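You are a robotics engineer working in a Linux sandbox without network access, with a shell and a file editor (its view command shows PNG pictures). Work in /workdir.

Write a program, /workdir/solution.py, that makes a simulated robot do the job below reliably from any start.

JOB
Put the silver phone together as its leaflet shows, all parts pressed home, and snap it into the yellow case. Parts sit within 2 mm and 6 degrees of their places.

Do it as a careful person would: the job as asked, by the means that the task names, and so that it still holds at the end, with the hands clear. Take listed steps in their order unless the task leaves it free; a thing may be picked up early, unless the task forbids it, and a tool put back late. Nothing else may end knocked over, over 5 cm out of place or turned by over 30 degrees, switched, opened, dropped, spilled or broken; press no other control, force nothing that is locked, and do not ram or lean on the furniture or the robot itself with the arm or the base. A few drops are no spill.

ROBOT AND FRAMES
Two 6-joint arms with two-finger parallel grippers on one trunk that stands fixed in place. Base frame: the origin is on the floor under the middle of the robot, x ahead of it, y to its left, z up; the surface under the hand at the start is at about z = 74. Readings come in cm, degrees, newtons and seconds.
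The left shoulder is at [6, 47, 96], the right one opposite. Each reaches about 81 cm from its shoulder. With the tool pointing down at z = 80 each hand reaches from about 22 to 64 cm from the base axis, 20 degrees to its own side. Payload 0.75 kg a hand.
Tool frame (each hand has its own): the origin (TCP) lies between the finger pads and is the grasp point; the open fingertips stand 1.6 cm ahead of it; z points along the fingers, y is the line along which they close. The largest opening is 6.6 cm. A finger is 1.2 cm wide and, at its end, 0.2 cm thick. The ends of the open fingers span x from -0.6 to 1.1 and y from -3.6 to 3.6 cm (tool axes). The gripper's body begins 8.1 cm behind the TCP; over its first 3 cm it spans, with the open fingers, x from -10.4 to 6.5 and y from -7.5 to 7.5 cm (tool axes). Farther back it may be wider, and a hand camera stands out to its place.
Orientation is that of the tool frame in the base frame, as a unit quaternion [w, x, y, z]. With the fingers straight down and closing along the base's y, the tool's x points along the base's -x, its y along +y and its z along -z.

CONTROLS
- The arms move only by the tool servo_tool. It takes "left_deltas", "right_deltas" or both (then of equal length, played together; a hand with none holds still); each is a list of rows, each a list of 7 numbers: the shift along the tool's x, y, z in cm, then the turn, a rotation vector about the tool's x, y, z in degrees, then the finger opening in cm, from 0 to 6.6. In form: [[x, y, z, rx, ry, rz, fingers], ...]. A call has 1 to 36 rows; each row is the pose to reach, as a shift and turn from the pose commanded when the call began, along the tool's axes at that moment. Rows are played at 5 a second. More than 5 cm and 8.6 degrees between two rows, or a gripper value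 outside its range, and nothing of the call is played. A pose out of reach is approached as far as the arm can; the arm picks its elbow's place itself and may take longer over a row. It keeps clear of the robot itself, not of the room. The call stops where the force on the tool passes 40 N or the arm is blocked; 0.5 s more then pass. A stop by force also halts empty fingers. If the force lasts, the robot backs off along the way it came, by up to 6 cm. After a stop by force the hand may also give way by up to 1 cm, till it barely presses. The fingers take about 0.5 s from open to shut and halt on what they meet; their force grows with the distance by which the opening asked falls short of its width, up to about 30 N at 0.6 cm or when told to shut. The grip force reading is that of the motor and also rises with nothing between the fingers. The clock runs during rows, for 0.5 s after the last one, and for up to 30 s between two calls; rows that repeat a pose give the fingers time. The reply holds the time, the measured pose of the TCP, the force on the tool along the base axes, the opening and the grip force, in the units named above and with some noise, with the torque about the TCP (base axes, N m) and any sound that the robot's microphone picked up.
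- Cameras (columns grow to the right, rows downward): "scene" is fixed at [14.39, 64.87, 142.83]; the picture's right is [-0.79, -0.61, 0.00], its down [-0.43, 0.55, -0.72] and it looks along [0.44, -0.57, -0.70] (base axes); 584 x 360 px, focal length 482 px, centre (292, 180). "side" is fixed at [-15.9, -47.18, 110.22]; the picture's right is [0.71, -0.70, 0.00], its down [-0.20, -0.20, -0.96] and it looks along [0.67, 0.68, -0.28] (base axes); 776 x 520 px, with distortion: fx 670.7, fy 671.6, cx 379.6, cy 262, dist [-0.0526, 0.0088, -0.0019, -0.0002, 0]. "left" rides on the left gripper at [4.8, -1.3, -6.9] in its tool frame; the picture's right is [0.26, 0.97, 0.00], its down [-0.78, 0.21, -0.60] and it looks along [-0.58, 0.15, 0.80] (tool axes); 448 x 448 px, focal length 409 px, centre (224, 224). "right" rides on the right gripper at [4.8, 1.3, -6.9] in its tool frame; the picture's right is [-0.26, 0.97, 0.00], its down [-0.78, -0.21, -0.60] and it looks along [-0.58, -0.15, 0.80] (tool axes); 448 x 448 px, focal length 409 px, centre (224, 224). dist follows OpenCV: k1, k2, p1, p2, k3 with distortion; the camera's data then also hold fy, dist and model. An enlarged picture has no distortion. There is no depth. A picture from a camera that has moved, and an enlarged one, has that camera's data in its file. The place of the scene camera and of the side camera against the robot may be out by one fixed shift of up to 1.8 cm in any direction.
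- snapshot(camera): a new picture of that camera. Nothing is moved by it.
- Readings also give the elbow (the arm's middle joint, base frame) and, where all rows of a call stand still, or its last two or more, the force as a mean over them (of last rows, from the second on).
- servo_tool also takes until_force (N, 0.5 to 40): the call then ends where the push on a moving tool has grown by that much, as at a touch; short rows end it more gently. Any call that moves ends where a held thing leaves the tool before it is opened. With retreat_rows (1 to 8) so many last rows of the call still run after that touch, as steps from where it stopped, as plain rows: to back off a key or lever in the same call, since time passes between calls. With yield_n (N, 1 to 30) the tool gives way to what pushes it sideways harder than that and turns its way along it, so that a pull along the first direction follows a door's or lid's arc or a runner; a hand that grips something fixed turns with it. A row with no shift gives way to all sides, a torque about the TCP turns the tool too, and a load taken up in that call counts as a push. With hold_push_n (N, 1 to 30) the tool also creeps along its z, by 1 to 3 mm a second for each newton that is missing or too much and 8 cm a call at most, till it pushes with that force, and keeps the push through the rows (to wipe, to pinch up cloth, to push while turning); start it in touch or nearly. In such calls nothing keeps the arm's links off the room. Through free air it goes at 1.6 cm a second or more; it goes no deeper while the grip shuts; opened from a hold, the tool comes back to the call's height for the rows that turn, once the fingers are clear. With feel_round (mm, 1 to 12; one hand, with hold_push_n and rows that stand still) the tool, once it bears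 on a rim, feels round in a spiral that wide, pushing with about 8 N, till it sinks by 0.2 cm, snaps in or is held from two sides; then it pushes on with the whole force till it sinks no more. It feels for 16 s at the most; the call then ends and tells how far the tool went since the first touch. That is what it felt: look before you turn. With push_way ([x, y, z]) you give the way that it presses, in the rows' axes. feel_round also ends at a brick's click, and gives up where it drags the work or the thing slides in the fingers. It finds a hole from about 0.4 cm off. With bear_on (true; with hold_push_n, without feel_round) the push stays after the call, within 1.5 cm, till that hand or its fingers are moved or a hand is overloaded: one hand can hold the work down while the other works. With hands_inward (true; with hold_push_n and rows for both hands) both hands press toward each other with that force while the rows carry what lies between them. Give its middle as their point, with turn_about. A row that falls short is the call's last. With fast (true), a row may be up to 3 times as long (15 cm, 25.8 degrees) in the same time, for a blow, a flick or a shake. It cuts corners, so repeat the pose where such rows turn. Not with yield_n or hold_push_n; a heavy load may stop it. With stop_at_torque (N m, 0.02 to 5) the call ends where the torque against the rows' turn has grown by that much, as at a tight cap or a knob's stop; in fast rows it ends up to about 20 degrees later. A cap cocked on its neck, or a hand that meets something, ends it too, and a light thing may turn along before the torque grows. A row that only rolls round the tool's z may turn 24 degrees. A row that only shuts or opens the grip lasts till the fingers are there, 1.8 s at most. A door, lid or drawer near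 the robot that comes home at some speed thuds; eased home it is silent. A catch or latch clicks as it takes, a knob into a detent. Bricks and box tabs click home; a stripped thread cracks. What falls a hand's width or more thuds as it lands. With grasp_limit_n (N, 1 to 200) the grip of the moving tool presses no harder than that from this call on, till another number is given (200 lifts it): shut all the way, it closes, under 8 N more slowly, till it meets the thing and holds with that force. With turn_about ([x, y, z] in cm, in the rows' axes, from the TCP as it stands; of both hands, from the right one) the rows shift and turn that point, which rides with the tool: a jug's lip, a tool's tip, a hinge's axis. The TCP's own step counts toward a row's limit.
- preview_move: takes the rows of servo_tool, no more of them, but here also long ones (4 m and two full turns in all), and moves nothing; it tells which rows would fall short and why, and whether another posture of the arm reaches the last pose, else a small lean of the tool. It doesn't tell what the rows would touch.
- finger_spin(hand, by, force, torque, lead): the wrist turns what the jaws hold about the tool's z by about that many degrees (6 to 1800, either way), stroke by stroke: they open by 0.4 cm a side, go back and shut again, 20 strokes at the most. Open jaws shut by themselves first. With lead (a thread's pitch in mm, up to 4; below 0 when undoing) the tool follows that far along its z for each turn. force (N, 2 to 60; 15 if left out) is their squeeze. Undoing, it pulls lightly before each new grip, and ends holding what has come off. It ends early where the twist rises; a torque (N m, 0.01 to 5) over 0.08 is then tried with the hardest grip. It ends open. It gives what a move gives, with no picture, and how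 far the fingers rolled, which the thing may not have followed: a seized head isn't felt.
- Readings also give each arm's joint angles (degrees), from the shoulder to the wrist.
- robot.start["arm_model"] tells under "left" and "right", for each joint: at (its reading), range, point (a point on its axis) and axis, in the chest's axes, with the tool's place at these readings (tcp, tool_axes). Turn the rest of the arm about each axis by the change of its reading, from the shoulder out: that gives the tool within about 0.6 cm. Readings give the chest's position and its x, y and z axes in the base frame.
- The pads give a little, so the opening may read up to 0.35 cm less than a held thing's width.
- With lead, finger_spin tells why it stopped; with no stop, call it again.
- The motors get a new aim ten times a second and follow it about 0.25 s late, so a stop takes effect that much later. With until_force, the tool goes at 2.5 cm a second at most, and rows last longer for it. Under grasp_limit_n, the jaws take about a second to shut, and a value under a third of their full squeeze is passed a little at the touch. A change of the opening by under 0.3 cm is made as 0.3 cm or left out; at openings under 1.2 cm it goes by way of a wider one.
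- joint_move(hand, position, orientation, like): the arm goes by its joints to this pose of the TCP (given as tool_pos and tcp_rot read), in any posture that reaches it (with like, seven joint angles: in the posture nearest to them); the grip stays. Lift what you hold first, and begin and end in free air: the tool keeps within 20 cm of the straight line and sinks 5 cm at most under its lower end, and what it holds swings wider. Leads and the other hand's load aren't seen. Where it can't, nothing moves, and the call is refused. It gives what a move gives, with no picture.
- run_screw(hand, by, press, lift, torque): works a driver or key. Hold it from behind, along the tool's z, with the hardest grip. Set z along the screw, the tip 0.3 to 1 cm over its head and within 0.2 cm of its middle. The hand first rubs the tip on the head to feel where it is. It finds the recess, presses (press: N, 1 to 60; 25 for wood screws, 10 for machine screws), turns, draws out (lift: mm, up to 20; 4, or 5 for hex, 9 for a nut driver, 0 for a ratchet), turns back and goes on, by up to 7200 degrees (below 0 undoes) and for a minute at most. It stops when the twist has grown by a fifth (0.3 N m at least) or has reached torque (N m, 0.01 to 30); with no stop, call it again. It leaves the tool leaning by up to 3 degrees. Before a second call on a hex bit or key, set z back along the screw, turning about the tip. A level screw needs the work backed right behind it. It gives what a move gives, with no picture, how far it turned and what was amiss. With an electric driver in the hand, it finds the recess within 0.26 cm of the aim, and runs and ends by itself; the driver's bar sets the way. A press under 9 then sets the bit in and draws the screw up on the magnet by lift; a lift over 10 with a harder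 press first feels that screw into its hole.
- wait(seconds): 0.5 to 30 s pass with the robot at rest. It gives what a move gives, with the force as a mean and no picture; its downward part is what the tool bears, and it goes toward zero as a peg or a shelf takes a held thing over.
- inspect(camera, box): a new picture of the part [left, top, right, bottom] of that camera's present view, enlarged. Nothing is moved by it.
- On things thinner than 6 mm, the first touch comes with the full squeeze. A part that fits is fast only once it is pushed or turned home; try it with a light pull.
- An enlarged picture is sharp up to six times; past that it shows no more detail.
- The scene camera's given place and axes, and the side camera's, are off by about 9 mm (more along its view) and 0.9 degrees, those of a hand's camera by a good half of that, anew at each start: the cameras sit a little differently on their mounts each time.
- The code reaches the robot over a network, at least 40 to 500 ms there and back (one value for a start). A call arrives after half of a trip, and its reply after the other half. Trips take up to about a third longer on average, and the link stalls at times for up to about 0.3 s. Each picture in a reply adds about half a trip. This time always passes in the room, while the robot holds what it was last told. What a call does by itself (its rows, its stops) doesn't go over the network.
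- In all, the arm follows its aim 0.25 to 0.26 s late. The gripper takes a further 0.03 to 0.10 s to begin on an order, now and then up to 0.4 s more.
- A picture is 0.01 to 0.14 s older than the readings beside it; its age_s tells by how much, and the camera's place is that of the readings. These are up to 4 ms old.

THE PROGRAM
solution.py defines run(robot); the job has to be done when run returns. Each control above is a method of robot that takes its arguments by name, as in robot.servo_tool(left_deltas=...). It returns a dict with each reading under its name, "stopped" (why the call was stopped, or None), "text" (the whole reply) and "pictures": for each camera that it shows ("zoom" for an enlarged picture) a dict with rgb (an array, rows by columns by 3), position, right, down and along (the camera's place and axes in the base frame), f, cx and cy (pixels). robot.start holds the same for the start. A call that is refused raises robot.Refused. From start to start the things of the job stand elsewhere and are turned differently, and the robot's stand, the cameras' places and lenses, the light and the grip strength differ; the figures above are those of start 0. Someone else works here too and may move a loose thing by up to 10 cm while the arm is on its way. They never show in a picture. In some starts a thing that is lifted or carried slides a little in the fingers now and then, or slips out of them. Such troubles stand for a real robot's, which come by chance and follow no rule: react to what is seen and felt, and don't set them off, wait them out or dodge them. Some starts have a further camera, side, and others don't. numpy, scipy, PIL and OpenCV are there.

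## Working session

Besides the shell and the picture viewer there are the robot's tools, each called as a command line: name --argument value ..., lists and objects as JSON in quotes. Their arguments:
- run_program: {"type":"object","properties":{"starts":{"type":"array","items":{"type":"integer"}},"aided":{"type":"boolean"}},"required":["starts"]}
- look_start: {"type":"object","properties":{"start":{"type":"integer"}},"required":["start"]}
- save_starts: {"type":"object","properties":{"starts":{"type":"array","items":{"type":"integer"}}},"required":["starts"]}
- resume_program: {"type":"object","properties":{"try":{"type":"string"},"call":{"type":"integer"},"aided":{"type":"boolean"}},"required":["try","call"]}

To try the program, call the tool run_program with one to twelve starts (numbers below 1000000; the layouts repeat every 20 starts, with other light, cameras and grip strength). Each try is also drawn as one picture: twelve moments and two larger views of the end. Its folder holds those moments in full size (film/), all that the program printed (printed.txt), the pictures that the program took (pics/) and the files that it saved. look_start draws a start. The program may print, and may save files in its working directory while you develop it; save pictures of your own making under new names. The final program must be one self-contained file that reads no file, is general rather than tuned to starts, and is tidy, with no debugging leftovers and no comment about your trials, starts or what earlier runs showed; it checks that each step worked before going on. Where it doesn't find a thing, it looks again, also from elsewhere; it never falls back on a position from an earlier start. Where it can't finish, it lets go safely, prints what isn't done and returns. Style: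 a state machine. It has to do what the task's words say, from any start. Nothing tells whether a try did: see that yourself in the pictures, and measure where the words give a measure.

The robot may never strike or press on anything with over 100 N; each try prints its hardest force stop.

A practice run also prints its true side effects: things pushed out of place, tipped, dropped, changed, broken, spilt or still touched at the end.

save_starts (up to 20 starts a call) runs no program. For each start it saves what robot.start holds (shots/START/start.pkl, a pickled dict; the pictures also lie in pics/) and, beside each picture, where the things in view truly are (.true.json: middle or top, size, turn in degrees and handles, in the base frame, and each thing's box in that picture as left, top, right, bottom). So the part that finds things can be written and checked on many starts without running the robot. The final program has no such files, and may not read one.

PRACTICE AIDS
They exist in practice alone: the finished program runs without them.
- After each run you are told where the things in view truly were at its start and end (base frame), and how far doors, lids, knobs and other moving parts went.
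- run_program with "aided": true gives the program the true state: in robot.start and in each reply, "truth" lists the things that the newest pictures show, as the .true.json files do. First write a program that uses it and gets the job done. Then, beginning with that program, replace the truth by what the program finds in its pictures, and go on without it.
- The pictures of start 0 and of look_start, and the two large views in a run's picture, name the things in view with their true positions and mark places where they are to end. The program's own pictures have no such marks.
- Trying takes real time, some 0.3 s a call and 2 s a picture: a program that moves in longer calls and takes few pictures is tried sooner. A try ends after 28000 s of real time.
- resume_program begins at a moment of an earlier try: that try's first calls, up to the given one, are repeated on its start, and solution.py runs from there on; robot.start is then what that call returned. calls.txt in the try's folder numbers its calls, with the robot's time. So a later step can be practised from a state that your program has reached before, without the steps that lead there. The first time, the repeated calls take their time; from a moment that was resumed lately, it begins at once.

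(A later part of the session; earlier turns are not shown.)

```bash
cd /workdir && cat src/i_bench.py
```

```text
# ---------------------------------------------------------------- the bench: what lies where

SURE, LIKELY, BARELY = 0.82, 0.73, 0.62     # merits of a sighting


class Lost(Trouble):
    def __init__(self, thing):
        super().__init__("the " + thing.name + " isn't where it was")
        thing.lost = True


class Gone(Trouble):
    def __init__(self, thing):
        super().__init__("the " + thing.name + " is nowhere to be seen")


class Bench:
    """Keeps track of the things, and takes the hands over them."""

    def __init__(self, robot):
        self.arms = [Arm(robot, side) for side in ("left", "right")]
        self.case = make_case()
        self.frame = make_frame(self.case)
        self.parts = make_parts(self.frame)
        self.battery = self.parts[-2]
        self.loose = [self.case, self.frame, *self.parts]       # things that aren't yet fast in another
        self.boards, self.pad, self.risers = [make_board(), make_board()], make_riser(self.battery.size), []
        self.map = Map(self.arms, [*self.boards, self.pad, *self.loose])
        self.chart = Chart()
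        self.area = None        # the outline of the table's part that the job takes up

    def lying(self, *apart):
        """The things whose places on the table are known."""
        carried = [arm.load for arm in self.arms]
        return [thing for thing in [*self.boards, self.pad, *self.risers, *self.loose]
                if not thing.lost and thing not in apart and thing not in carried]

    def lying_on(self, thing, *apart):
        """The loose things that lie on this one."""
        upper = []
        for other in self.lying(thing, *apart):
            area, common = cv2.intersectConvexConvex(thing.footprint(), other.footprint())
            if other in self.loose and area > 0.02:
                spot = common.reshape(-1, 2).mean(0)
                a, b = [T[2, 3] - T[:2, 2] @ (spot - T[:2, 3]) / T[2, 2] for T in (thing.T, other.T)]
                upper += [other] * bool(b - a > math.copysign(0.22, other.size.max() - thing.size.max()))
        return upper

    # Moves over the things.

    def ceiling(self):
        tops = [carry(thing.T, thing.corners())[:, 2].max() for thing in self.lying()]
        return max([TABLE + 2.0, *tops]) + 1.6

    def rise(self, arm):
        hang = 0 if arm.load is None else arm.hand[2, 3] - carry(arm.hand @ arm.held, arm.load.corners())[:, 2].min()
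        short = self.ceiling() + max(hang, 0) - arm.hand[2, 3]
        if short > 0.6:
            arm.glide(raised(arm.hand, short), stride=2)
        if not arm.aim_known:
            arm.reset_aim()

    def park(self, arm):
        if not arm.parked:
            self.move(arm, arm.berth)
            arm.parked = True

    def travel(self, arm, hand, grip=None):
        """Takes a hand to this pose, with the other hand out of its way."""
        for other in self.arms:
            if other is not arm:
                self.park(other)
        self.move(arm, hand, grip)

    def move(self, arm, hand, grip=None):
        """Takes a hand to this pose, over what lies on the table and round what stands high."""
        arm.parked = False
        if not arm.aim_known or norm(arm.hand[:2, 3] - hand[:2, 3]) > 1 or norm(between(arm.hand, hand)[3:]) > 10:
            self.rise(arm)
            for end in (arm.hand, hand):
                detour = self.room_to_turn(arm, end)
                if detour is not end:
                    arm.glide(detour, stride=3)
        arm.glide(hand, grip, 4 if arm.load is None else 3)

    def room_to_turn(self, arm, hand):
        """This pose, or one nearer to the middle of the bench if a turn of the hand could strike something there."""
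        for shift in range(0, 16, 2):
            if all(self.chart.crowding(hand @ flat(0, 0, 0, turn)) < 1 for turn in range(0, 360, 45)):
                break
            way = self.area.mean(0) - hand[:2, 3]
            moved = pose((*2 * way / norm(way), 0)) @ hand
            hand = hand if arm.angles_for(moved, 4) is None else moved
        return hand

    def above(self, hand, height=3):
        return raised(hand, max(height, self.ceiling() + 0.3 - hand[2, 3]))

    def hover(self, arm, hand, height=3, grip=None):
        self.travel(arm, self.above(hand, height), grip)

    def peer(self, point, distance, swing=0.0, arm=None):
        """A picture of this spot, taken with the hand that is best placed for it."""
        for arm in [arm] if arm else sorted(self.arms, key=lambda a: norm(a.shoulder - point) + 30 * (a.load is not None)):
            for farther in (0, 5, 10):
                hand = arm.viewpoint(point, distance + farther, swing * np.sign(arm.shoulder[1]))
                if hand is not None and self.chart.crowding(hand) < 0.5:
                    self.travel(arm, hand, OPEN if arm.load is None else None)
                    picture = arm.look()
                    if self.area is not None:
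                        self.chart.note(self.shaded(picture), self.lying())
                    return picture
        return None

    def vantage(self, arm, hand, thing):
        """A pose beside this one from which the hand's camera sees much of the thing, past the fingers and their load."""
        picture = self.shaded(arm.adopt(copy.deepcopy(arm.lens)))
        facing = thing.shape.out[:, :2] ** 2

        def worth(view):
            shown = picture.shows(picture.project(carry(inv(view @ arm.mount) @ thing.T, thing.shape.top)))
            return min(0.4, *(shown @ facing / facing.sum(0))) - 0.012 * norm(view[:3, 3] - hand[:3, 3])

        views = [pose(hand[:3, :3] @ (x, y, 0) * (1, 1, 0)) @ hand for x in (-3, 0, 2, 4, 7) for y in (-6, -3, 0, 3, 6)]
        return next((view for view in sorted(views, key=worth, reverse=True)
                     if arm.angles_for(view, 8) is not None and self.chart.crowding(view) < 0.5), hand)

    # Sightings.

    def shaded(self, picture, things=()):
        """The picture without these things, and without what the hand holds."""
        picture, arm = copy.copy(picture), picture.arm
        picture.clear = picture.clear.copy()
        for thing in things:
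            picture.cover(carry(inv(camera_of(picture)) @ thing.T, thing.corners(0.08)), 2)
        if arm.load is not None:
            picture.cover(carry(inv(arm.mount) @ arm.held, arm.load.corners(0.03)), 2)
        return picture

    def ground(self, T):
        """The height of the table, board or riser on which a thing with about this pose may lie flat."""
        spot = tuple(map(float, T[:2, 3]))
        if all(cv2.pointPolygonTest(board.footprint(), spot, False) < 0 for board in self.boards):
            return TABLE
        return TABLE + min((BOARD_TOP, RISER_TOP), key=lambda z: abs(TABLE + z - T[2, 3]))

    def note(self, picture, thing, found):
        """Takes a sighting into the map, and gives the pose that it shows."""
        T = camera_of(picture) @ found.T
        level, size = self.ground(T), thing.size.max()
        borne = any(cv2.intersectConvexConvex(thing.footprint(0, T), other.footprint())[0] > 0.02
                    for other in self.lying(thing) if other in self.loose and other.size.max() > size)
        lies_flat = not borne and abs(T[2, 3] - level) < 0.22 + 0.6 / size and tilt_of(T) < 1.2 + 6 / size
        moved = thing.lost or not (lies_flat and thing.level) or abs(thing.T[2, 3] - level) > 0.2 or np.any(
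            np.abs(between(thing.T, T)[[0, 1, 5]]) > 3 * self.map.spread(picture.arm, picture.q, thing)[[0, 1, 5]] + (0, 0, 1))
        if not moved:
            self.map.loosen(thing, (0.1, 0.1, 0, 0, 0, 0.5))
        elif lies_flat:
            self.map.place(thing, flat(T[0, 3], T[1, 3], level, yaw_of(T)), FLAT)
        else:
            self.map.place(thing, T, ADRIFT)
        self.map.learn(picture.arm, picture.q, thing, found)
        thing.T = raised(thing.T, max(0, TABLE - thing.T[2, 3]))
        thing.lost, thing.level = False, lies_flat
        return camera_of(picture) @ found.T

    def match(self, picture, thing, half, height, under=None):
        """The fit of a thing that should be within 'half' cm of where it was, and within 'height' cm as high.

        A part that has been laid in its seat there is named as 'under'."""
        picture = self.shaded(picture, self.lying_on(thing, under))
        shape = thing.shape if under is None else Shape(thing.outlines_beside(under), thing.spacing, thing.blocks)
        tilt = 0.4 if thing.level else 4
        lifts, spread = (-height, 0, height) if height > 0.15 else (0,), (0.3, 0.3, 0.6 * height, tilt, tilt, 3)
        unmoved = refine(picture, shape, inv(camera_of(picture)) @ thing.T, spread, 0.2)
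        fits = hunt(picture, thing, thing.T, half, 3 + 2 * half, lifts, spread, 2, shape=shape)
        found = max([unmoved, *fits], key=lambda f: f.merit + 0.02 * (f is unmoved))
        if found.score < 0.6 or found.seen < 0.06:
            raise Lost(thing)
        return found

    def measure(self, arm, thing, half, picture=None, under=None, height=0.25):
        """The pose of a thing under the hand."""
        picture = picture or arm.look(carry(thing.T, thing.corners(half)))
        return self.note(picture, thing, self.match(picture, thing, half, height, under))

    def still_lies(self, arm, thing):
        """Whether the thing is where it lay, and hasn't come up with the hand's load."""
        try:
            return self.measure(arm, thing, 1.5)[2, 3] < TABLE + 0.3
        except Lost:
            thing.lost = False
            return False

    def measure_in_seat(self, arm, thing):
        """The pose of a thing's seat, and a fit of the thing that is given in the seat's axes."""
        base, lie = thing.base, inv(thing.base.T) @ thing.T
        picture = arm.look(carry(thing.T, thing.corners(2)))
        under = thing if norm(between(thing.seat, lie)[:2]) < 0.7 else None
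        T = self.measure(arm, base, 1, picture, under) if base.outlines_beside(thing) else base.T
        thing.T = T @ raised(lie, max(0, FLOOR - lie[2, 3]))
        found = self.match(picture, thing, 1, 0.12)
        return T @ thing.seat, replace(found, T=inv(T @ thing.seat) @ self.note(picture, thing, found))

    def follow(self, arm, thing, T, picture=None):
        """Mends a pose that this hand has only just measured, by whatever a new picture shows of the thing."""
        picture = self.shaded(picture or arm.look(carry(T, thing.corners(0.5))), self.lying_on(thing))
        tilt = 0.3 if thing.level else 2
        found = refine(picture, thing.shape, inv(camera_of(picture)) @ T, (0.08, 0.08, 0.05, tilt, tilt, 0.5), 0.15)
        if found.seen < 0.04:
            return T
        return camera_of(picture) @ found.T if found.score > 0.65 else self.measure(arm, thing, 0.8, picture)

    def pick_out(self, picture, thing, plane, half):
        """Looks for the thing in a picture that was just taken, and closer in enlarged ones. Gives its sightings."""
        sightings, picture = [], self.shaded(picture)
        for rough in hunt(picture, thing, plane, half, 180, (0,), ADRIFT * (1, 1, 0.6, 1, 1, 1), 4):
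            T = camera_of(picture) @ rough.T
            taken = any(np.all(np.abs(between(other.T, T)[:2]) < other.size[:2] / 2) for other in self.lying(thing)
                        if other in self.loose and other.size.max() < 5.5 and thing.size.max() < 5.5)
            if rough.merit < 0.25 or taken or not TABLE - 1.5 < T[2, 3] < TABLE + 3:
                continue
            zoom = self.shaded(picture.arm.look(carry(T, thing.corners(0.7))))
            fits = [refine(zoom, thing.shape, inv(camera_of(zoom)) @ T, ADRIFT, 0.3)]
            fits += hunt(zoom, thing, flat(*T[:3, 3], yaw_of(T)), 0.8, 180 if thing.size.max() < 3 else 6, (-0.5, 0.5), ADRIFT, 2)
            found = right_way_round(zoom, thing, max(fits, key=lambda f: f.merit), ADRIFT)
            T = camera_of(zoom) @ found.T
            if TABLE - 0.7 < T[2, 3] < TABLE + 2.5 and tilt_of(T) < 35:
                sightings.append((zoom, found))
                if found.merit > SURE:
                    break
        return sightings

    def trust(self, thing, sightings, least):
        """Notes the best of these sightings if it has that merit."""
        picture, found = max(sightings, key=lambda sighting: sighting[1].merit, default=(None, None))
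        if found and found.merit > least:
            self.note(picture, thing, found)
            thing.half_seen = False
        return bool(found and found.merit > least)

    def seek(self, thing):
        """Looks for a thing round where it was last seen, then all over the bench, and at last for its back as well."""
        distance, pitch = (26, 13) if thing.size.max() < 5.5 else (33, 16)
        low, high = self.area.min(0) - 3, self.area.max(0) + 3
        last = (low + high) / 2 if thing.T is None else thing.T[:2, 3]
        lines = [np.linspace(a + pitch / 2, b - pitch / 2, math.ceil((b - a) / pitch)) for a, b in zip(low, high)]
        spots = sorted(itertools.product(*lines), key=lambda spot: norm(spot - last))
        views = [(0, last), (-50, last), (50, last), *[(swing, spot) for swing in (0, -50, 35) for spot in spots]]
        sightings = []
        if thing.face_down:
            thing.turn_over()
        for count, (swing, spot) in enumerate(views):
            plane = pose((*spot, TABLE + 0.6))
            picture = self.peer(plane[:3, 3], distance, swing)
            if picture is None:
                continue
            sightings += self.pick_out(picture, thing, plane, distance / 2)
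            least = np.interp(count, (0, 2, len(spots) + 2), (SURE, LIKELY, BARELY)) if thing.size.max() < 5.5 else BARELY
            if self.trust(thing, sightings, least):
                return
            if count > len(spots) + 2 and thing.reverse and self.find_back(picture, thing, plane, distance / 2):
                return
        raise Gone(thing)

    def find_back(self, picture, thing, plane, half):
        """Looks whether a part lies face down here. Its back is a plain rectangle, as the risers and the frame's pockets are."""
        thing.turn_over()
        sightings = self.pick_out(self.shaded(picture, [other for other in (self.frame, *self.risers) if not other.lost]), thing, plane, half)
        if not self.trust(thing, [(zoom, found) for zoom, found in sightings if is_plain(zoom, thing, found.T)], SURE):
            thing.turn_over()
        return thing.face_down

    # The first look round.

    def survey(self):
        for arm in self.arms:
            self.park(arm)
        pictures = [self.peer(np.array([x, math.copysign(y, arm.shoulder[1]), TABLE]), 40, arm=arm)
                    for arm in self.arms for x, y in ((33, 6), (50, 6), (50, 28), (33, 28))]
        pictures = [picture for picture in pictures if picture]
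        self.find_boards(pictures)
        for thing in (self.frame, self.case, self.battery):
            self.find_roughly(pictures, thing)
        self.take_stock(pictures)
        small = [part for part in self.parts if part is not self.battery]
        for swing, board in itertools.product((-55, 35), sorted(self.boards, key=lambda b: b.T[1, 3])):
            picture = self.peer(board.T[:3, 3], 29, swing)
            found = refine(picture, board.shape, inv(camera_of(picture)) @ board.T, ADRIFT, 0.8)
            if found.score > 0.8:
                self.map.learn(picture.arm, picture.q, board, found)
            self.find_on_board(picture, board, small)
        for thing in (self.battery, self.case, self.frame):
            self.seek(thing)
        for thing in (self.battery, self.case, self.frame):
            thing.half_seen = bool(self.lying_on(thing))
        self.take_stock(pictures)

    def take_stock(self, pictures):
        self.area = cv2.convexHull(np.vstack([thing.footprint() for thing in self.lying()])).reshape(-1, 2)
        for picture in pictures:
            self.chart.note(picture, self.lying())

    def find_boards(self, pictures):
        """Finds the two boards. They lie flat, so each sight of them tells how the arm errs."""
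        sightings = [(found, picture) for picture in pictures
                     for found in hunt(picture, self.boards[0], pose(middle_of(picture)), 20, 45, (-2, 0, 2), (2, 2, 2.5, 5, 5, 5), 3, 2.2)
                     if found.score > 0.84 and found.seen > 0.45]
        used = set()
        for found, picture in sorted(sightings, key=lambda s: -s[0].merit):
            T = camera_of(picture) @ found.T
            board = next((b for b in self.boards if b.lost or norm(b.T[:2, 3] - T[:2, 3]) < 8), None)
            if board is None or (board, picture) in used:
                continue
            used.add((board, picture))
            if board.lost:
                self.map.place(board, flat(T[0, 3], T[1, 3], TABLE, yaw_of(T)), (4, 4, 0.02, 0.05, 0.05, 10))
                board.lost = False
            turn = flat(0, 0, 0, 90 * round((yaw_of(board.T) - yaw_of(T)) / 90))
            self.map.learn(picture.arm, picture.q, board, refine(picture, board.shape, found.T @ turn, (1, 1, 1, 3, 3, 3), 0.15))
        if any(board.lost for board in self.boards):
            raise Trouble("the parts boards weren't found")

    def find_roughly(self, pictures, thing):
        """Notes where the thing seems to be, for a closer look."""
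        middle, best = np.mean([board.T[:2, 3] for board in self.boards], axis=0), 0.4
        for picture in sorted(pictures, key=lambda p: norm(middle_of(p)[:2] - middle)):
            for found in hunt(picture, thing, pose(middle_of(picture)), 22, 180, (0.2,), ADRIFT, 2):
                T = camera_of(picture) @ found.T
                if found.merit > best and np.all(np.abs(T[:2, 3] - middle) < (25, 36)):
                    best, thing.T = found.merit, T
            if best > 0.88:
                break

    def find_on_board(self, picture, board, parts):
        """Picks out those of the parts that lie on this board, and the risers there."""
        for part in sorted(parts, key=lambda p: -p.size.max()):
            sightings = self.pick_out(picture, part, raised(board.T, RISER_TOP), 8.5) if part.lost else []
            sightings = [(zoom, self.on_riser(zoom, part, found)) for zoom, found in sightings]
            if self.trust(part, sightings, LIKELY - 0.05) and part.T[2, 3] > TABLE + 1:
                riser = make_riser(part.size)
                riser.T, riser.lost = flat(*part.T[:2, 3], TABLE + BOARD_TOP, yaw_of(part.T)), False
                self.risers.append(riser)
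        if self.pad.lost:
            fits = hunt(picture, self.pad, raised(board.T, BOARD_TOP), 6.5, 90, (0,), FLAT, 1)
            if fits and fits[0].merit > 0.55:
                self.note(picture, self.pad, fits[0])

    @staticmethod
    def on_riser(picture, thing, found):
        """This fit of a thing, or one that has it flat on a riser if that is nearly as good."""
        camera = camera_of(picture)
        eye, T = camera[:3, 3], camera @ found.T
        spot = eye + (T[:3, 3] - eye) * (TABLE + RISER_TOP - eye[2]) / (T[2, 3] - eye[2])
        level = refine(picture, thing.shape, inv(camera) @ flat(*spot, yaw_of(T)), FLAT, 0.1)
        return level if level.merit > max(found.merit - 0.12, LIKELY - 0.05) else found
```

```bash
cd /workdir && cat src/k_job.py
```

```text
# ---------------------------------------------------------------- the job, as a state machine

SETBACKS = 12       # that are borne in one step
PRESSINGS = 3       # before a thing that won't go home is taken out again
SLIDES = 3          # before a thing that lies askew in its seat is lifted out
PUSHES = np.array([14, 21, 27])     # newtons with which a part is pressed, one after the other until it snaps in


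class Job:
    """Each state is a method that does its share of the work and gives the next state."""

    def __init__(self, robot):
        self.robot, self.bench = robot, Bench(robot)
        self.planner = Planner(self.bench)
        self.steps = [*self.bench.parts, self.bench.frame]      # the things that have yet to go into their seats
        self.plan, self.origin = None, None
        self.arm, self.helper = self.bench.arms[0], None        # the arm at work, and the other one while their hands meet
        self.setbacks, self.fumbles, self.pressings, self.slides, self.seat_brought = 0, 0, 0, 0, False
        self.flush = False      # whether the last push went all the way
        self.seat = None        # the present step's seat as last seen
        self.lie = None         # the thing's pose in the seat's axes, until it is touched

    def run(self, state=None):
        state = state or self.survey
        while state:
            try:
                state = state()
            except (Trouble, self.robot.Refused) as trouble:
                print("Setback:", trouble)
                self.setbacks += 6 if isinstance(trouble, Gone) else 1
                state = self.back_off if self.setbacks < SETBACKS + 9 else None
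        print("Not done: " + ", ".join(thing.name for thing in self.steps) if self.steps else "The phone is put together and in its case.")

    def survey(self):
        self.bench.survey()
        return self.choose

    def choose(self):
        """Decides what is moved next: the thing whose turn it is, or one that is in its way or out of reach."""
        if not self.steps or self.setbacks >= SETBACKS:
            return self.finish
        bench, planner, thing = self.bench, self.planner, self.steps[0]
        for item in bench.loose:
            needed = item in (thing, thing.base)
            if item.lost and (needed or item.T is not None) or needed and item.half_seen and not bench.lying_on(item):
                bench.seek(item)
        if self.lie is None and not thing.face_down and thing in bench.lying_on(thing.base):
            return self.check
        in_the_way = bench.lying_on(thing.base, thing) + bench.lying_on(thing)
        in_the_way += [thing.base for other in bench.lying(thing.base) if thing.base in bench.lying_on(other)]
        if in_the_way:
            self.plan = planner.set_aside(in_the_way[0])
        elif thing.face_down:
            self.plan = planner.pick_up(thing)
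        else:
            seat_free = self.lie is None and not self.seat_brought
            self.plan = (seat_free and thing is bench.parts[0] and planner.bring_seat(self.steps, False)
                         or planner.transfer(thing, 12, reach=STEADY + 1)
                         or seat_free and planner.bring_seat(self.steps, True)
                         or planner.transfer(thing, 35, reach=STEADY + 1)
                         or planner.transfer(thing, 35) or planner.bring_thing(thing))
        if self.plan is None:
            thing.lost, thing.base.lost, self.lie = True, True, None
            raise Trouble("there is no way to move the " + thing.name)
        self.arm = self.plan.arm
        return self.size_up if self.plan.site is None and thing.wide and self.lie is None else self.grasp

    def size_up(self):
        """Measures a seat that the thing will hide from the camera, with the hand as it will be held there."""
        thing, planned = self.plan.thing, self.plan.goal
        self.bench.hover(self.arm, planned @ self.plan.grasp.hand, 3, OPEN)
        self.seat = self.bench.measure(self.arm, thing.base, 2) @ thing.seat
        return self.grasp if norm(between(planned, self.seat)[:2]) < 1 else self.choose

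    def grasp(self):
        bench, arm, thing, grasp = self.bench, self.arm, self.plan.thing, self.plan.grasp
        lie, self.lie = self.lie if thing is self.steps[0] else None, None
        mark, offset = (thing, np.eye(4)) if lie is None or thing.wide else (thing.base, thing.seat @ lie)      # what the camera goes by
        planned, play = thing.T, (grasp.opening - grasp.width) / 2
        shunned = self.planner.shunned
        shunned.append(planned @ grasp.hand)        # until it has worked
        bench.hover(arm, planned @ grasp.hand, 3, max(grasp.opening, 4.5))
        T = bench.measure(arm, mark, 2) @ offset
        if norm(between(planned, T) * (1, 1, 2, 0.15, 0.15, 0.1)) > 1.2 or bench.lying_on(thing):
            self.setbacks += 0.5
            shunned.pop()
            return self.choose
        over = lambda height: raised(T @ grasp.hand, height)
        arm.glide(over(thing.size[2] + 0.7), grasp.opening, 1.2)
        T = bench.measure(arm, mark, 0.6, height=0.12 if mark.level else 0.25) @ offset
        if play > 0.3:
            arm.ease(over(thing.size[2] + 0.7), play / 2, 0.6, turn=2)
            arm.glide(over(0.05), stride=0.5)
        else:
            arm.glide(over(grasp.bite + 0.4), stride=0.5)
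            arm.ease(over(grasp.bite + 0.25), 0.05, 0.1)
        for _ in range(3):
            arm.ease(over(0), min(0.12, play / 2), 0.05, turn=2, tries=12)
            T = bench.follow(arm, mark, T @ inv(offset)) @ offset
            miss = arm.hand[:3, 3] - over(0)[:3, 3]
            beside = norm(miss[:2]) < 0.2 and -0.1 < miss[2] < 0.065
            if beside or miss[2] > 0.25:
                break
        shunned[-1] = over(0)
        if not beside:
            raise Trouble("the fingers can't get beside the " + thing.name)
        arm.load, arm.held = thing, pose((0, between(over(0), arm.hand)[1], 0)) @ inv(arm.hand) @ T
        self.origin, self.fumbles = T, 0
        if self.plan.shove is not None:
            self.seat = T @ inv(lie)
            return self.slide
        arm.clasp(grasp, thing.squeeze)
        if not self.holding():
            raise Trouble("the fingers missed the " + thing.name)
        self.peel()
        covered = max(0, TRUNK_EDGE[0] - carry(T, thing.corners())[:, 0].min())
        if covered:
            arm.glide(pose((covered, 0, 0)) @ over(0.3), stride=0.8)
        arm.glide(pose((covered, 0, 0)) @ over(1.5), stride=0.8)
        bench.rise(arm)
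        self.look_at_load(0.25)
        shunned.pop()
        return self.lower

    def slide(self):
        """Slides the thing into its seat: lightly pinched, or squeezed against the frame if it clings to that."""
        arm, self.slides, self.pressings = self.arm, self.slides + 1, 0
        if self.plan.thing.snaps:
            arm.jaws(0, grasp_limit_n=4)
            arm.ease(self.seat @ self.plan.shove @ inv(arm.held), 0.04, 0.06, arm.held[:3, 3], tries=10)
        else:
            arm.jaws(self.plan.grasp.width - 0.9, grasp_limit_n=30)
            arm.jaws(self.plan.grasp.opening)
        self.let_go(raised(self.seat, 0.08))
        return self.check

    def peel(self):
        """Frees a held part that may cling to the frame. It is tipped up, and the table holds back the frame's far side."""
        arm, hand, frame = self.arm, self.arm.hand, self.bench.frame
        if arm.load.snaps or np.any(np.abs((inv(frame.T) @ hand @ arm.held)[:3, 3]) > frame.size * (0.5, 0.5, 1.5)):
            return
        way = hand[:3, 1] * (1, 1, 0) * np.sign(hand[:3, 1] @ (frame.T - hand)[:3, 3])
        pivot = hand[:3, 3] + way * arm.opening / 2
        arm.jaws(0, grasp_limit_n=30)
        for most in (30, 42):
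            for angle in np.linspace(0, most, 4)[1:]:
                turn = rot(np.cross((0, 0, 1), way) * angle)
                tipped = raised(pose(pivot - turn @ pivot, turn) @ hand, angle / 100)
                if self.planner.strain(arm, tipped) < math.inf and arm.angles_for(tipped) is not None:
                    arm.glide(tipped, stride=0.5)
            arm.glide(raised(arm.hand, 0.8), stride=0.5)
            arm.glide(raised(hand, 1.5), stride=0.5)
            if self.bench.still_lies(arm, frame):
                return
            arm.glide(raised(hand, 0.15), stride=0.5)
        self.let_go(arm.hand @ arm.held)
        raise Lost(frame)

    def holding(self):
        return self.arm.load is not None and self.arm.holds(self.plan.grasp.width)

    def look_at_load(self, half, picture=None):
        """Measures how the thing sits between the fingers, for it may have slid."""
        arm, thing = self.arm, self.arm.load
        if not self.holding():
            raise Trouble("the " + thing.name + " has slipped out")
        picture = picture or arm.look(carry(arm.hand @ arm.held, thing.corners(0.5)))
        spread = (half, half, half / 2, 3, 3, 3)
        found = refine(picture, thing.shape, inv(arm.mount) @ arm.held, spread, half)
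        if found.score < 0.8:
            plane, spread = camera_of(picture) @ inv(arm.mount) @ arm.held, (0.3, 0.3, 0.3, 9, 9, 3)
            fits = hunt(picture, thing, plane, 1.2, 4, (-0.3, 0, 0.2), spread)
            if max(fit_.score for fit_ in [found, *fits]) < 0.65:      # it may have swung round between the fingertips
                swings = [pose(turn=rot([0, side * angle, 0])) for angle in range(6, 45, 6) for side in (1, -1)]
                fits += [refine(picture, thing.shape, inv(arm.mount) @ swing @ arm.held, spread, 0.4) for swing in swings]
            found = max([found, *fits], key=lambda f: f.merit)
        if found.score < 0.55:
            raise Trouble("the " + thing.name + " can't be made out between the fingers")
        arm.held = arm.mount @ found.T

    def lower(self):
        """Brings the thing just over its seat or site, and lets it go there."""
        bench, arm, plan, thing = self.bench, self.arm, self.plan, self.plan.thing
        seating = plan.site is None
        if seating and thing.face_down:
            return self.offer
        if seating and thing.base.lost:
            bench.seek(thing.base)
        goal = plan.goal
        over = lambda height: raised(goal, height) @ inv(arm.held)
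        if seating:
            goal = self.seat = self.peek_at_seat(over(0))
        bench.hover(arm, over(0))
        self.look_at_load(0.15)
        if self.planner.strain(arm, over(0)) == math.inf and self.planner.strain(arm, goal @ plan.grasp.hand) < math.inf:
            return self.put_back
        height = self.planner.release_height(thing, over(0), plan.grasp.width, thing.drop if seating else 0.0) + 0.06
        arm.glide(over(height + 1.0), stride=1.2)
        arm.glide(over(height + 0.1), stride=0.5)
        across, turn = (0.055 if thing.snaps else 0.04, np.clip(2.5 / thing.size.max(), 0.25, 1.2)) if seating else (0.5, 5)
        for _ in range(6):
            if seating:
                picture = arm.look(carry(goal, thing.corners(1.5)))
                self.look_at_load(0.1, picture)
                if not thing.wide:
                    goal = bench.follow(arm, thing.base, goal @ inv(thing.seat), picture) @ thing.seat
            if arm.ease(over(height), across, 0.08, arm.held[:3, 3], turn, 10) < (0.13 if seating else 1):
                break
            if arm.hand[2, 3] > over(height + 0.15)[2, 3]:
                raise Trouble("something is in the way of the " + thing.name)
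        else:
            raise Trouble("the " + thing.name + " won't come to rest over its seat")
        self.let_go(raised(goal, 0.15 * seating), not seating)
        self.pressings = self.slides = 0
        if seating:
            return self.check
        bench.rise(arm)
        arm.jaws(OPEN)
        self.seat_brought = thing is self.steps[0].base
        bench.measure(arm, thing, 1.5)
        return self.choose

    def offer(self):
        """Holds a thing that lay face down out to the other hand."""
        giver = self.arm
        taker = next(arm for arm in self.bench.arms if arm is not giver)
        self.bench.park(taker)
        giving, taking = self.planner.meeting(giver, taker)
        giver.glide(raised(giver.hand, giving[2, 3] + 6 - giver.hand[2, 3]), stride=3)
        giver.glide(raised(backed(giving, 8), 6), stride=3)
        giver.glide(giving, stride=2)
        self.helper, taker.parked = taker, False
        taker.glide(raised(backed(taking, 8), 6), OPEN)
        taker.glide(backed(taking, 3.5), stride=2)
        return self.take_over

    def take_over(self):
        """The other hand takes the thing from its face's side."""
        giver, taker, thing = self.arm, self.helper, self.plan.thing
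        face = copy.copy(thing)
        face.turn_over()
        T = self.sight_face(face, giver.hand @ giver.held @ pose((0, 0, thing.size[2]), rot([180, 0, 0])), 1.5, 180)
        grasp = min(face.grasps, key=lambda way: way.cost + norm(between(taker.hand, T @ way.hand)[3:]) / 10)
        site = self.planner.resting_place(face, taker, grasp)
        for gap in (1.2, 0.6, 0, 0):
            taker.glide(backed(T @ grasp.hand, gap + 0.1), grasp.opening, 0.6)
            if taker.ease(backed(T @ grasp.hand, gap), 0.08 + gap / 10, 0.08 + gap / 10, turn=3) == math.inf:
                raise Trouble("the fingers can't get beside the " + thing.name)
            T = self.sight_face(face, T, 0.2 + gap / 3, 3)
        taker.clasp(grasp, thing.squeeze)
        if not taker.holds(grasp.width):
            raise Trouble("the fingers missed the " + thing.name)
        thing.turn_over()
        giver.load, taker.load, taker.held = None, thing, inv(taker.hand) @ T
        self.arm, self.helper, self.plan, self.origin = taker, giver, Plan(thing, taker, grasp, 0), site
        self.part_hands()
        self.look_at_load(0.25)
        return self.lower if self.planner.serves(taker, self.plan.goal @ grasp.hand) else self.put_back

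    def sight_face(self, face, T, half, swing):
        picture = self.helper.look(carry(T, face.corners(half)))
        fits = hunt(picture, face, T, half, swing, (-half / 2, 0, half / 2), (half, half, half, 4, 4, 4))
        if not fits or fits[0].score < 0.55:
            raise Trouble("the face of the " + face.name + " can't be made out")
        return camera_of(picture) @ fits[0].T

    def part_hands(self):
        """The helper lets go and draws back, and the arm at work turns its hand down again."""
        arm, helper, self.helper = self.arm, self.helper, None
        helper.jaws(helper.opening + 1.2)
        helper.glide(backed(helper.hand, 2), stride=1)
        helper.glide(raised(backed(helper.hand, 6), 6), OPEN)
        self.bench.park(helper)
        arm.glide(raised(backed(arm.hand, 8), 6), stride=3)
        arm.glide(flat(*arm.hand[:3, 3], 0) @ DOWN, stride=3)

    def peek_at_seat(self, hand):
        """Looks past the load at its seat. Under a wide one, the earlier and fuller view counts if the seat hasn't moved."""
        bench, arm, thing = self.bench, self.arm, self.plan.thing
        bench.travel(arm, bench.vantage(arm, bench.above(hand), thing.base))
        seat = bench.measure(arm, thing.base, 2, arm.look(), height=0.14) @ thing.seat
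        return self.seat if thing.wide and norm(between(self.seat, seat) * (1, 1, 0, 0, 0, 0.15)) < 0.3 else seat

    def let_go(self, T, level=False):
        arm, thing = self.arm, self.arm.load
        arm.jaws(max(arm.opening + LET_GO, 1.2))
        arm.load, self.flush = None, False
        self.bench.map.place(thing, T, FLAT if level else ADRIFT)
        thing.level = level
        arm.glide(raised(arm.hand, 1.5), stride=0.8)

    def check(self):
        """Looks how the thing lies in or by its seat: from two sides, unless it has snapped in."""
        bench, thing = self.bench, self.steps[0]
        self.arm, hand = self.planner.poke(thing.T @ pose((0, 0, thing.size[2])), self.arm)
        bench.hover(self.arm, hand, 2.5, OPEN)
        self.seat, found = bench.measure_in_seat(self.arm, thing)
        self.lie = found.T
        if self.snapped() and norm(self.lie[:2, 3]) < 0.6:
            return self.next_step
        if not thing.wide:
            bench.hover(self.arm, self.planner.other_side(self.arm, hand), 2.5)
            self.seat, second = bench.measure_in_seat(self.arm, thing)
            self.lie = fuse(found, second)
        home = self.lies_within(0.15, 4, 0.6) and self.flush if thing.wide else self.lies_within(0.15, 5, 0.05) and self.pressings
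        if home and not (thing.snaps and self.pressings < PRESSINGS):
            if thing.snaps:
                print("No snap was heard, but it sits flush:", thing.name)
            return self.next_step
        if self.pressings < PRESSINGS and (home or self.lies_within(*thing.slack * (1 + 0.18 * self.slides), 0.6)):
            return self.press
        return self.set_right

    def snapped(self):
        return sum(arm.snaps for arm in self.bench.arms) > 0

    def lies_within(self, offset, turn, height):
        lie = self.lie
        return np.abs(lie[:2, 3]).max() < offset and abs(yaw_of(lie)) < turn and lie[2, 3] < height and tilt_of(lie) < 18

    def set_right(self):
        """A thing with one edge in its seat is to be slid home. Any other is lifted out and laid in anew."""
        thing, lie = self.steps[0], self.lie
        print("Not yet in its seat:", thing.name)
        self.setbacks += 0.5
        if self.slides < SLIDES and self.lies_within(0.5, 10, 0.28):
            level = flat(*lie[:3, 3], yaw_of(lie))
            thing.T = thing.base.T @ thing.seat @ level
            self.plan = self.planner.slide(thing, lie) if thing.snaps else self.planner.squeeze(thing, lie)
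            if self.plan:
                self.arm, self.lie = self.plan.arm, level
                return self.grasp
        thing.T = thing.base.T @ thing.seat @ lie
        return self.choose

    def press(self):
        """Presses the thing home, harder and harder if it is one that snaps in."""
        thing = self.steps[0]
        forces = (PUSHES if thing.snaps else PUSHES[self.pressings:][:1]) + self.pressings
        self.pressings, self.flush, self.lie = self.pressings + 1, True, None
        for along in (0, -4, 4) if thing.wide and self.pressings > 1 else (0,):
            arm, hand = self.planner.poke(self.seat @ pose((along, 0, thing.size[2])), self.arm)
            self.arm = arm
            self.bench.hover(arm, hand, 2.5, 0)
            arm.glide(raised(hand, 1.3), stride=1.2)
            arm.glide(raised(hand, 0.45), stride=0.5)
            arm.ease(raised(hand, 0.35), 0.1, 0.25, turn=5)
            self.flush &= arm.bear_down(hand, forces) < hand[2, 3] + 0.11
            arm.glide(raised(hand, 2), stride=1)
            if self.snapped():
                break
        thing.T = raised(thing.base.T @ thing.seat, 0.03)
        return self.check

    def next_step(self):
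        thing = self.steps.pop(0)
        thing.base.take_in(thing)
        self.bench.loose.remove(thing)
        self.setbacks, self.pressings, self.seat_brought, self.lie, self.planner.shunned = 0, 0, False, None, []
        for arm in self.bench.arms:
            arm.snaps = 0
        print("Pressed home:", thing.name)
        return self.choose

    def back_off(self):
        """After a setback: gets the hand clear, and goes on with what it still holds or starts the move anew."""
        arm, thing, self.lie = self.arm, self.arm.load, None
        if self.bench.area is None:
            return self.survey
        if self.helper is not None:
            self.part_hands()
        if thing is not None and self.holding():
            self.peel()
            self.bench.rise(arm)
            self.fumbles += 1
            return self.lower if self.fumbles < 3 and self.setbacks < SETBACKS else self.put_back
        if thing is not None:
            thing.T, thing.lost, arm.load, self.flush = arm.hand @ arm.held, True, None, False
            arm.jaws(arm.opening + 0.6)
        self.bench.rise(arm)
        return self.choose

    def put_back(self):
        """Sets the thing down where it was taken. If it has swung round in the fingers, that turns it back."""
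        arm, thing, hand = self.arm, self.arm.load, self.origin @ self.plan.grasp.hand
        self.setbacks += 0.5
        arm.glide(raised(arm.hand, 0.2 * thing.size.max()), stride=2)
        arm.glide(raised(hand, arm.hand[2, 3] - hand[2, 3]), stride=3)
        arm.glide(raised(hand, 0.2), stride=0.5)
        self.let_go(self.origin)
        thing.lost = True
        return self.choose

    def finish(self):
        for arm in self.bench.arms:
            self.bench.park(arm)


def run(robot):
    Job(robot).run()
```

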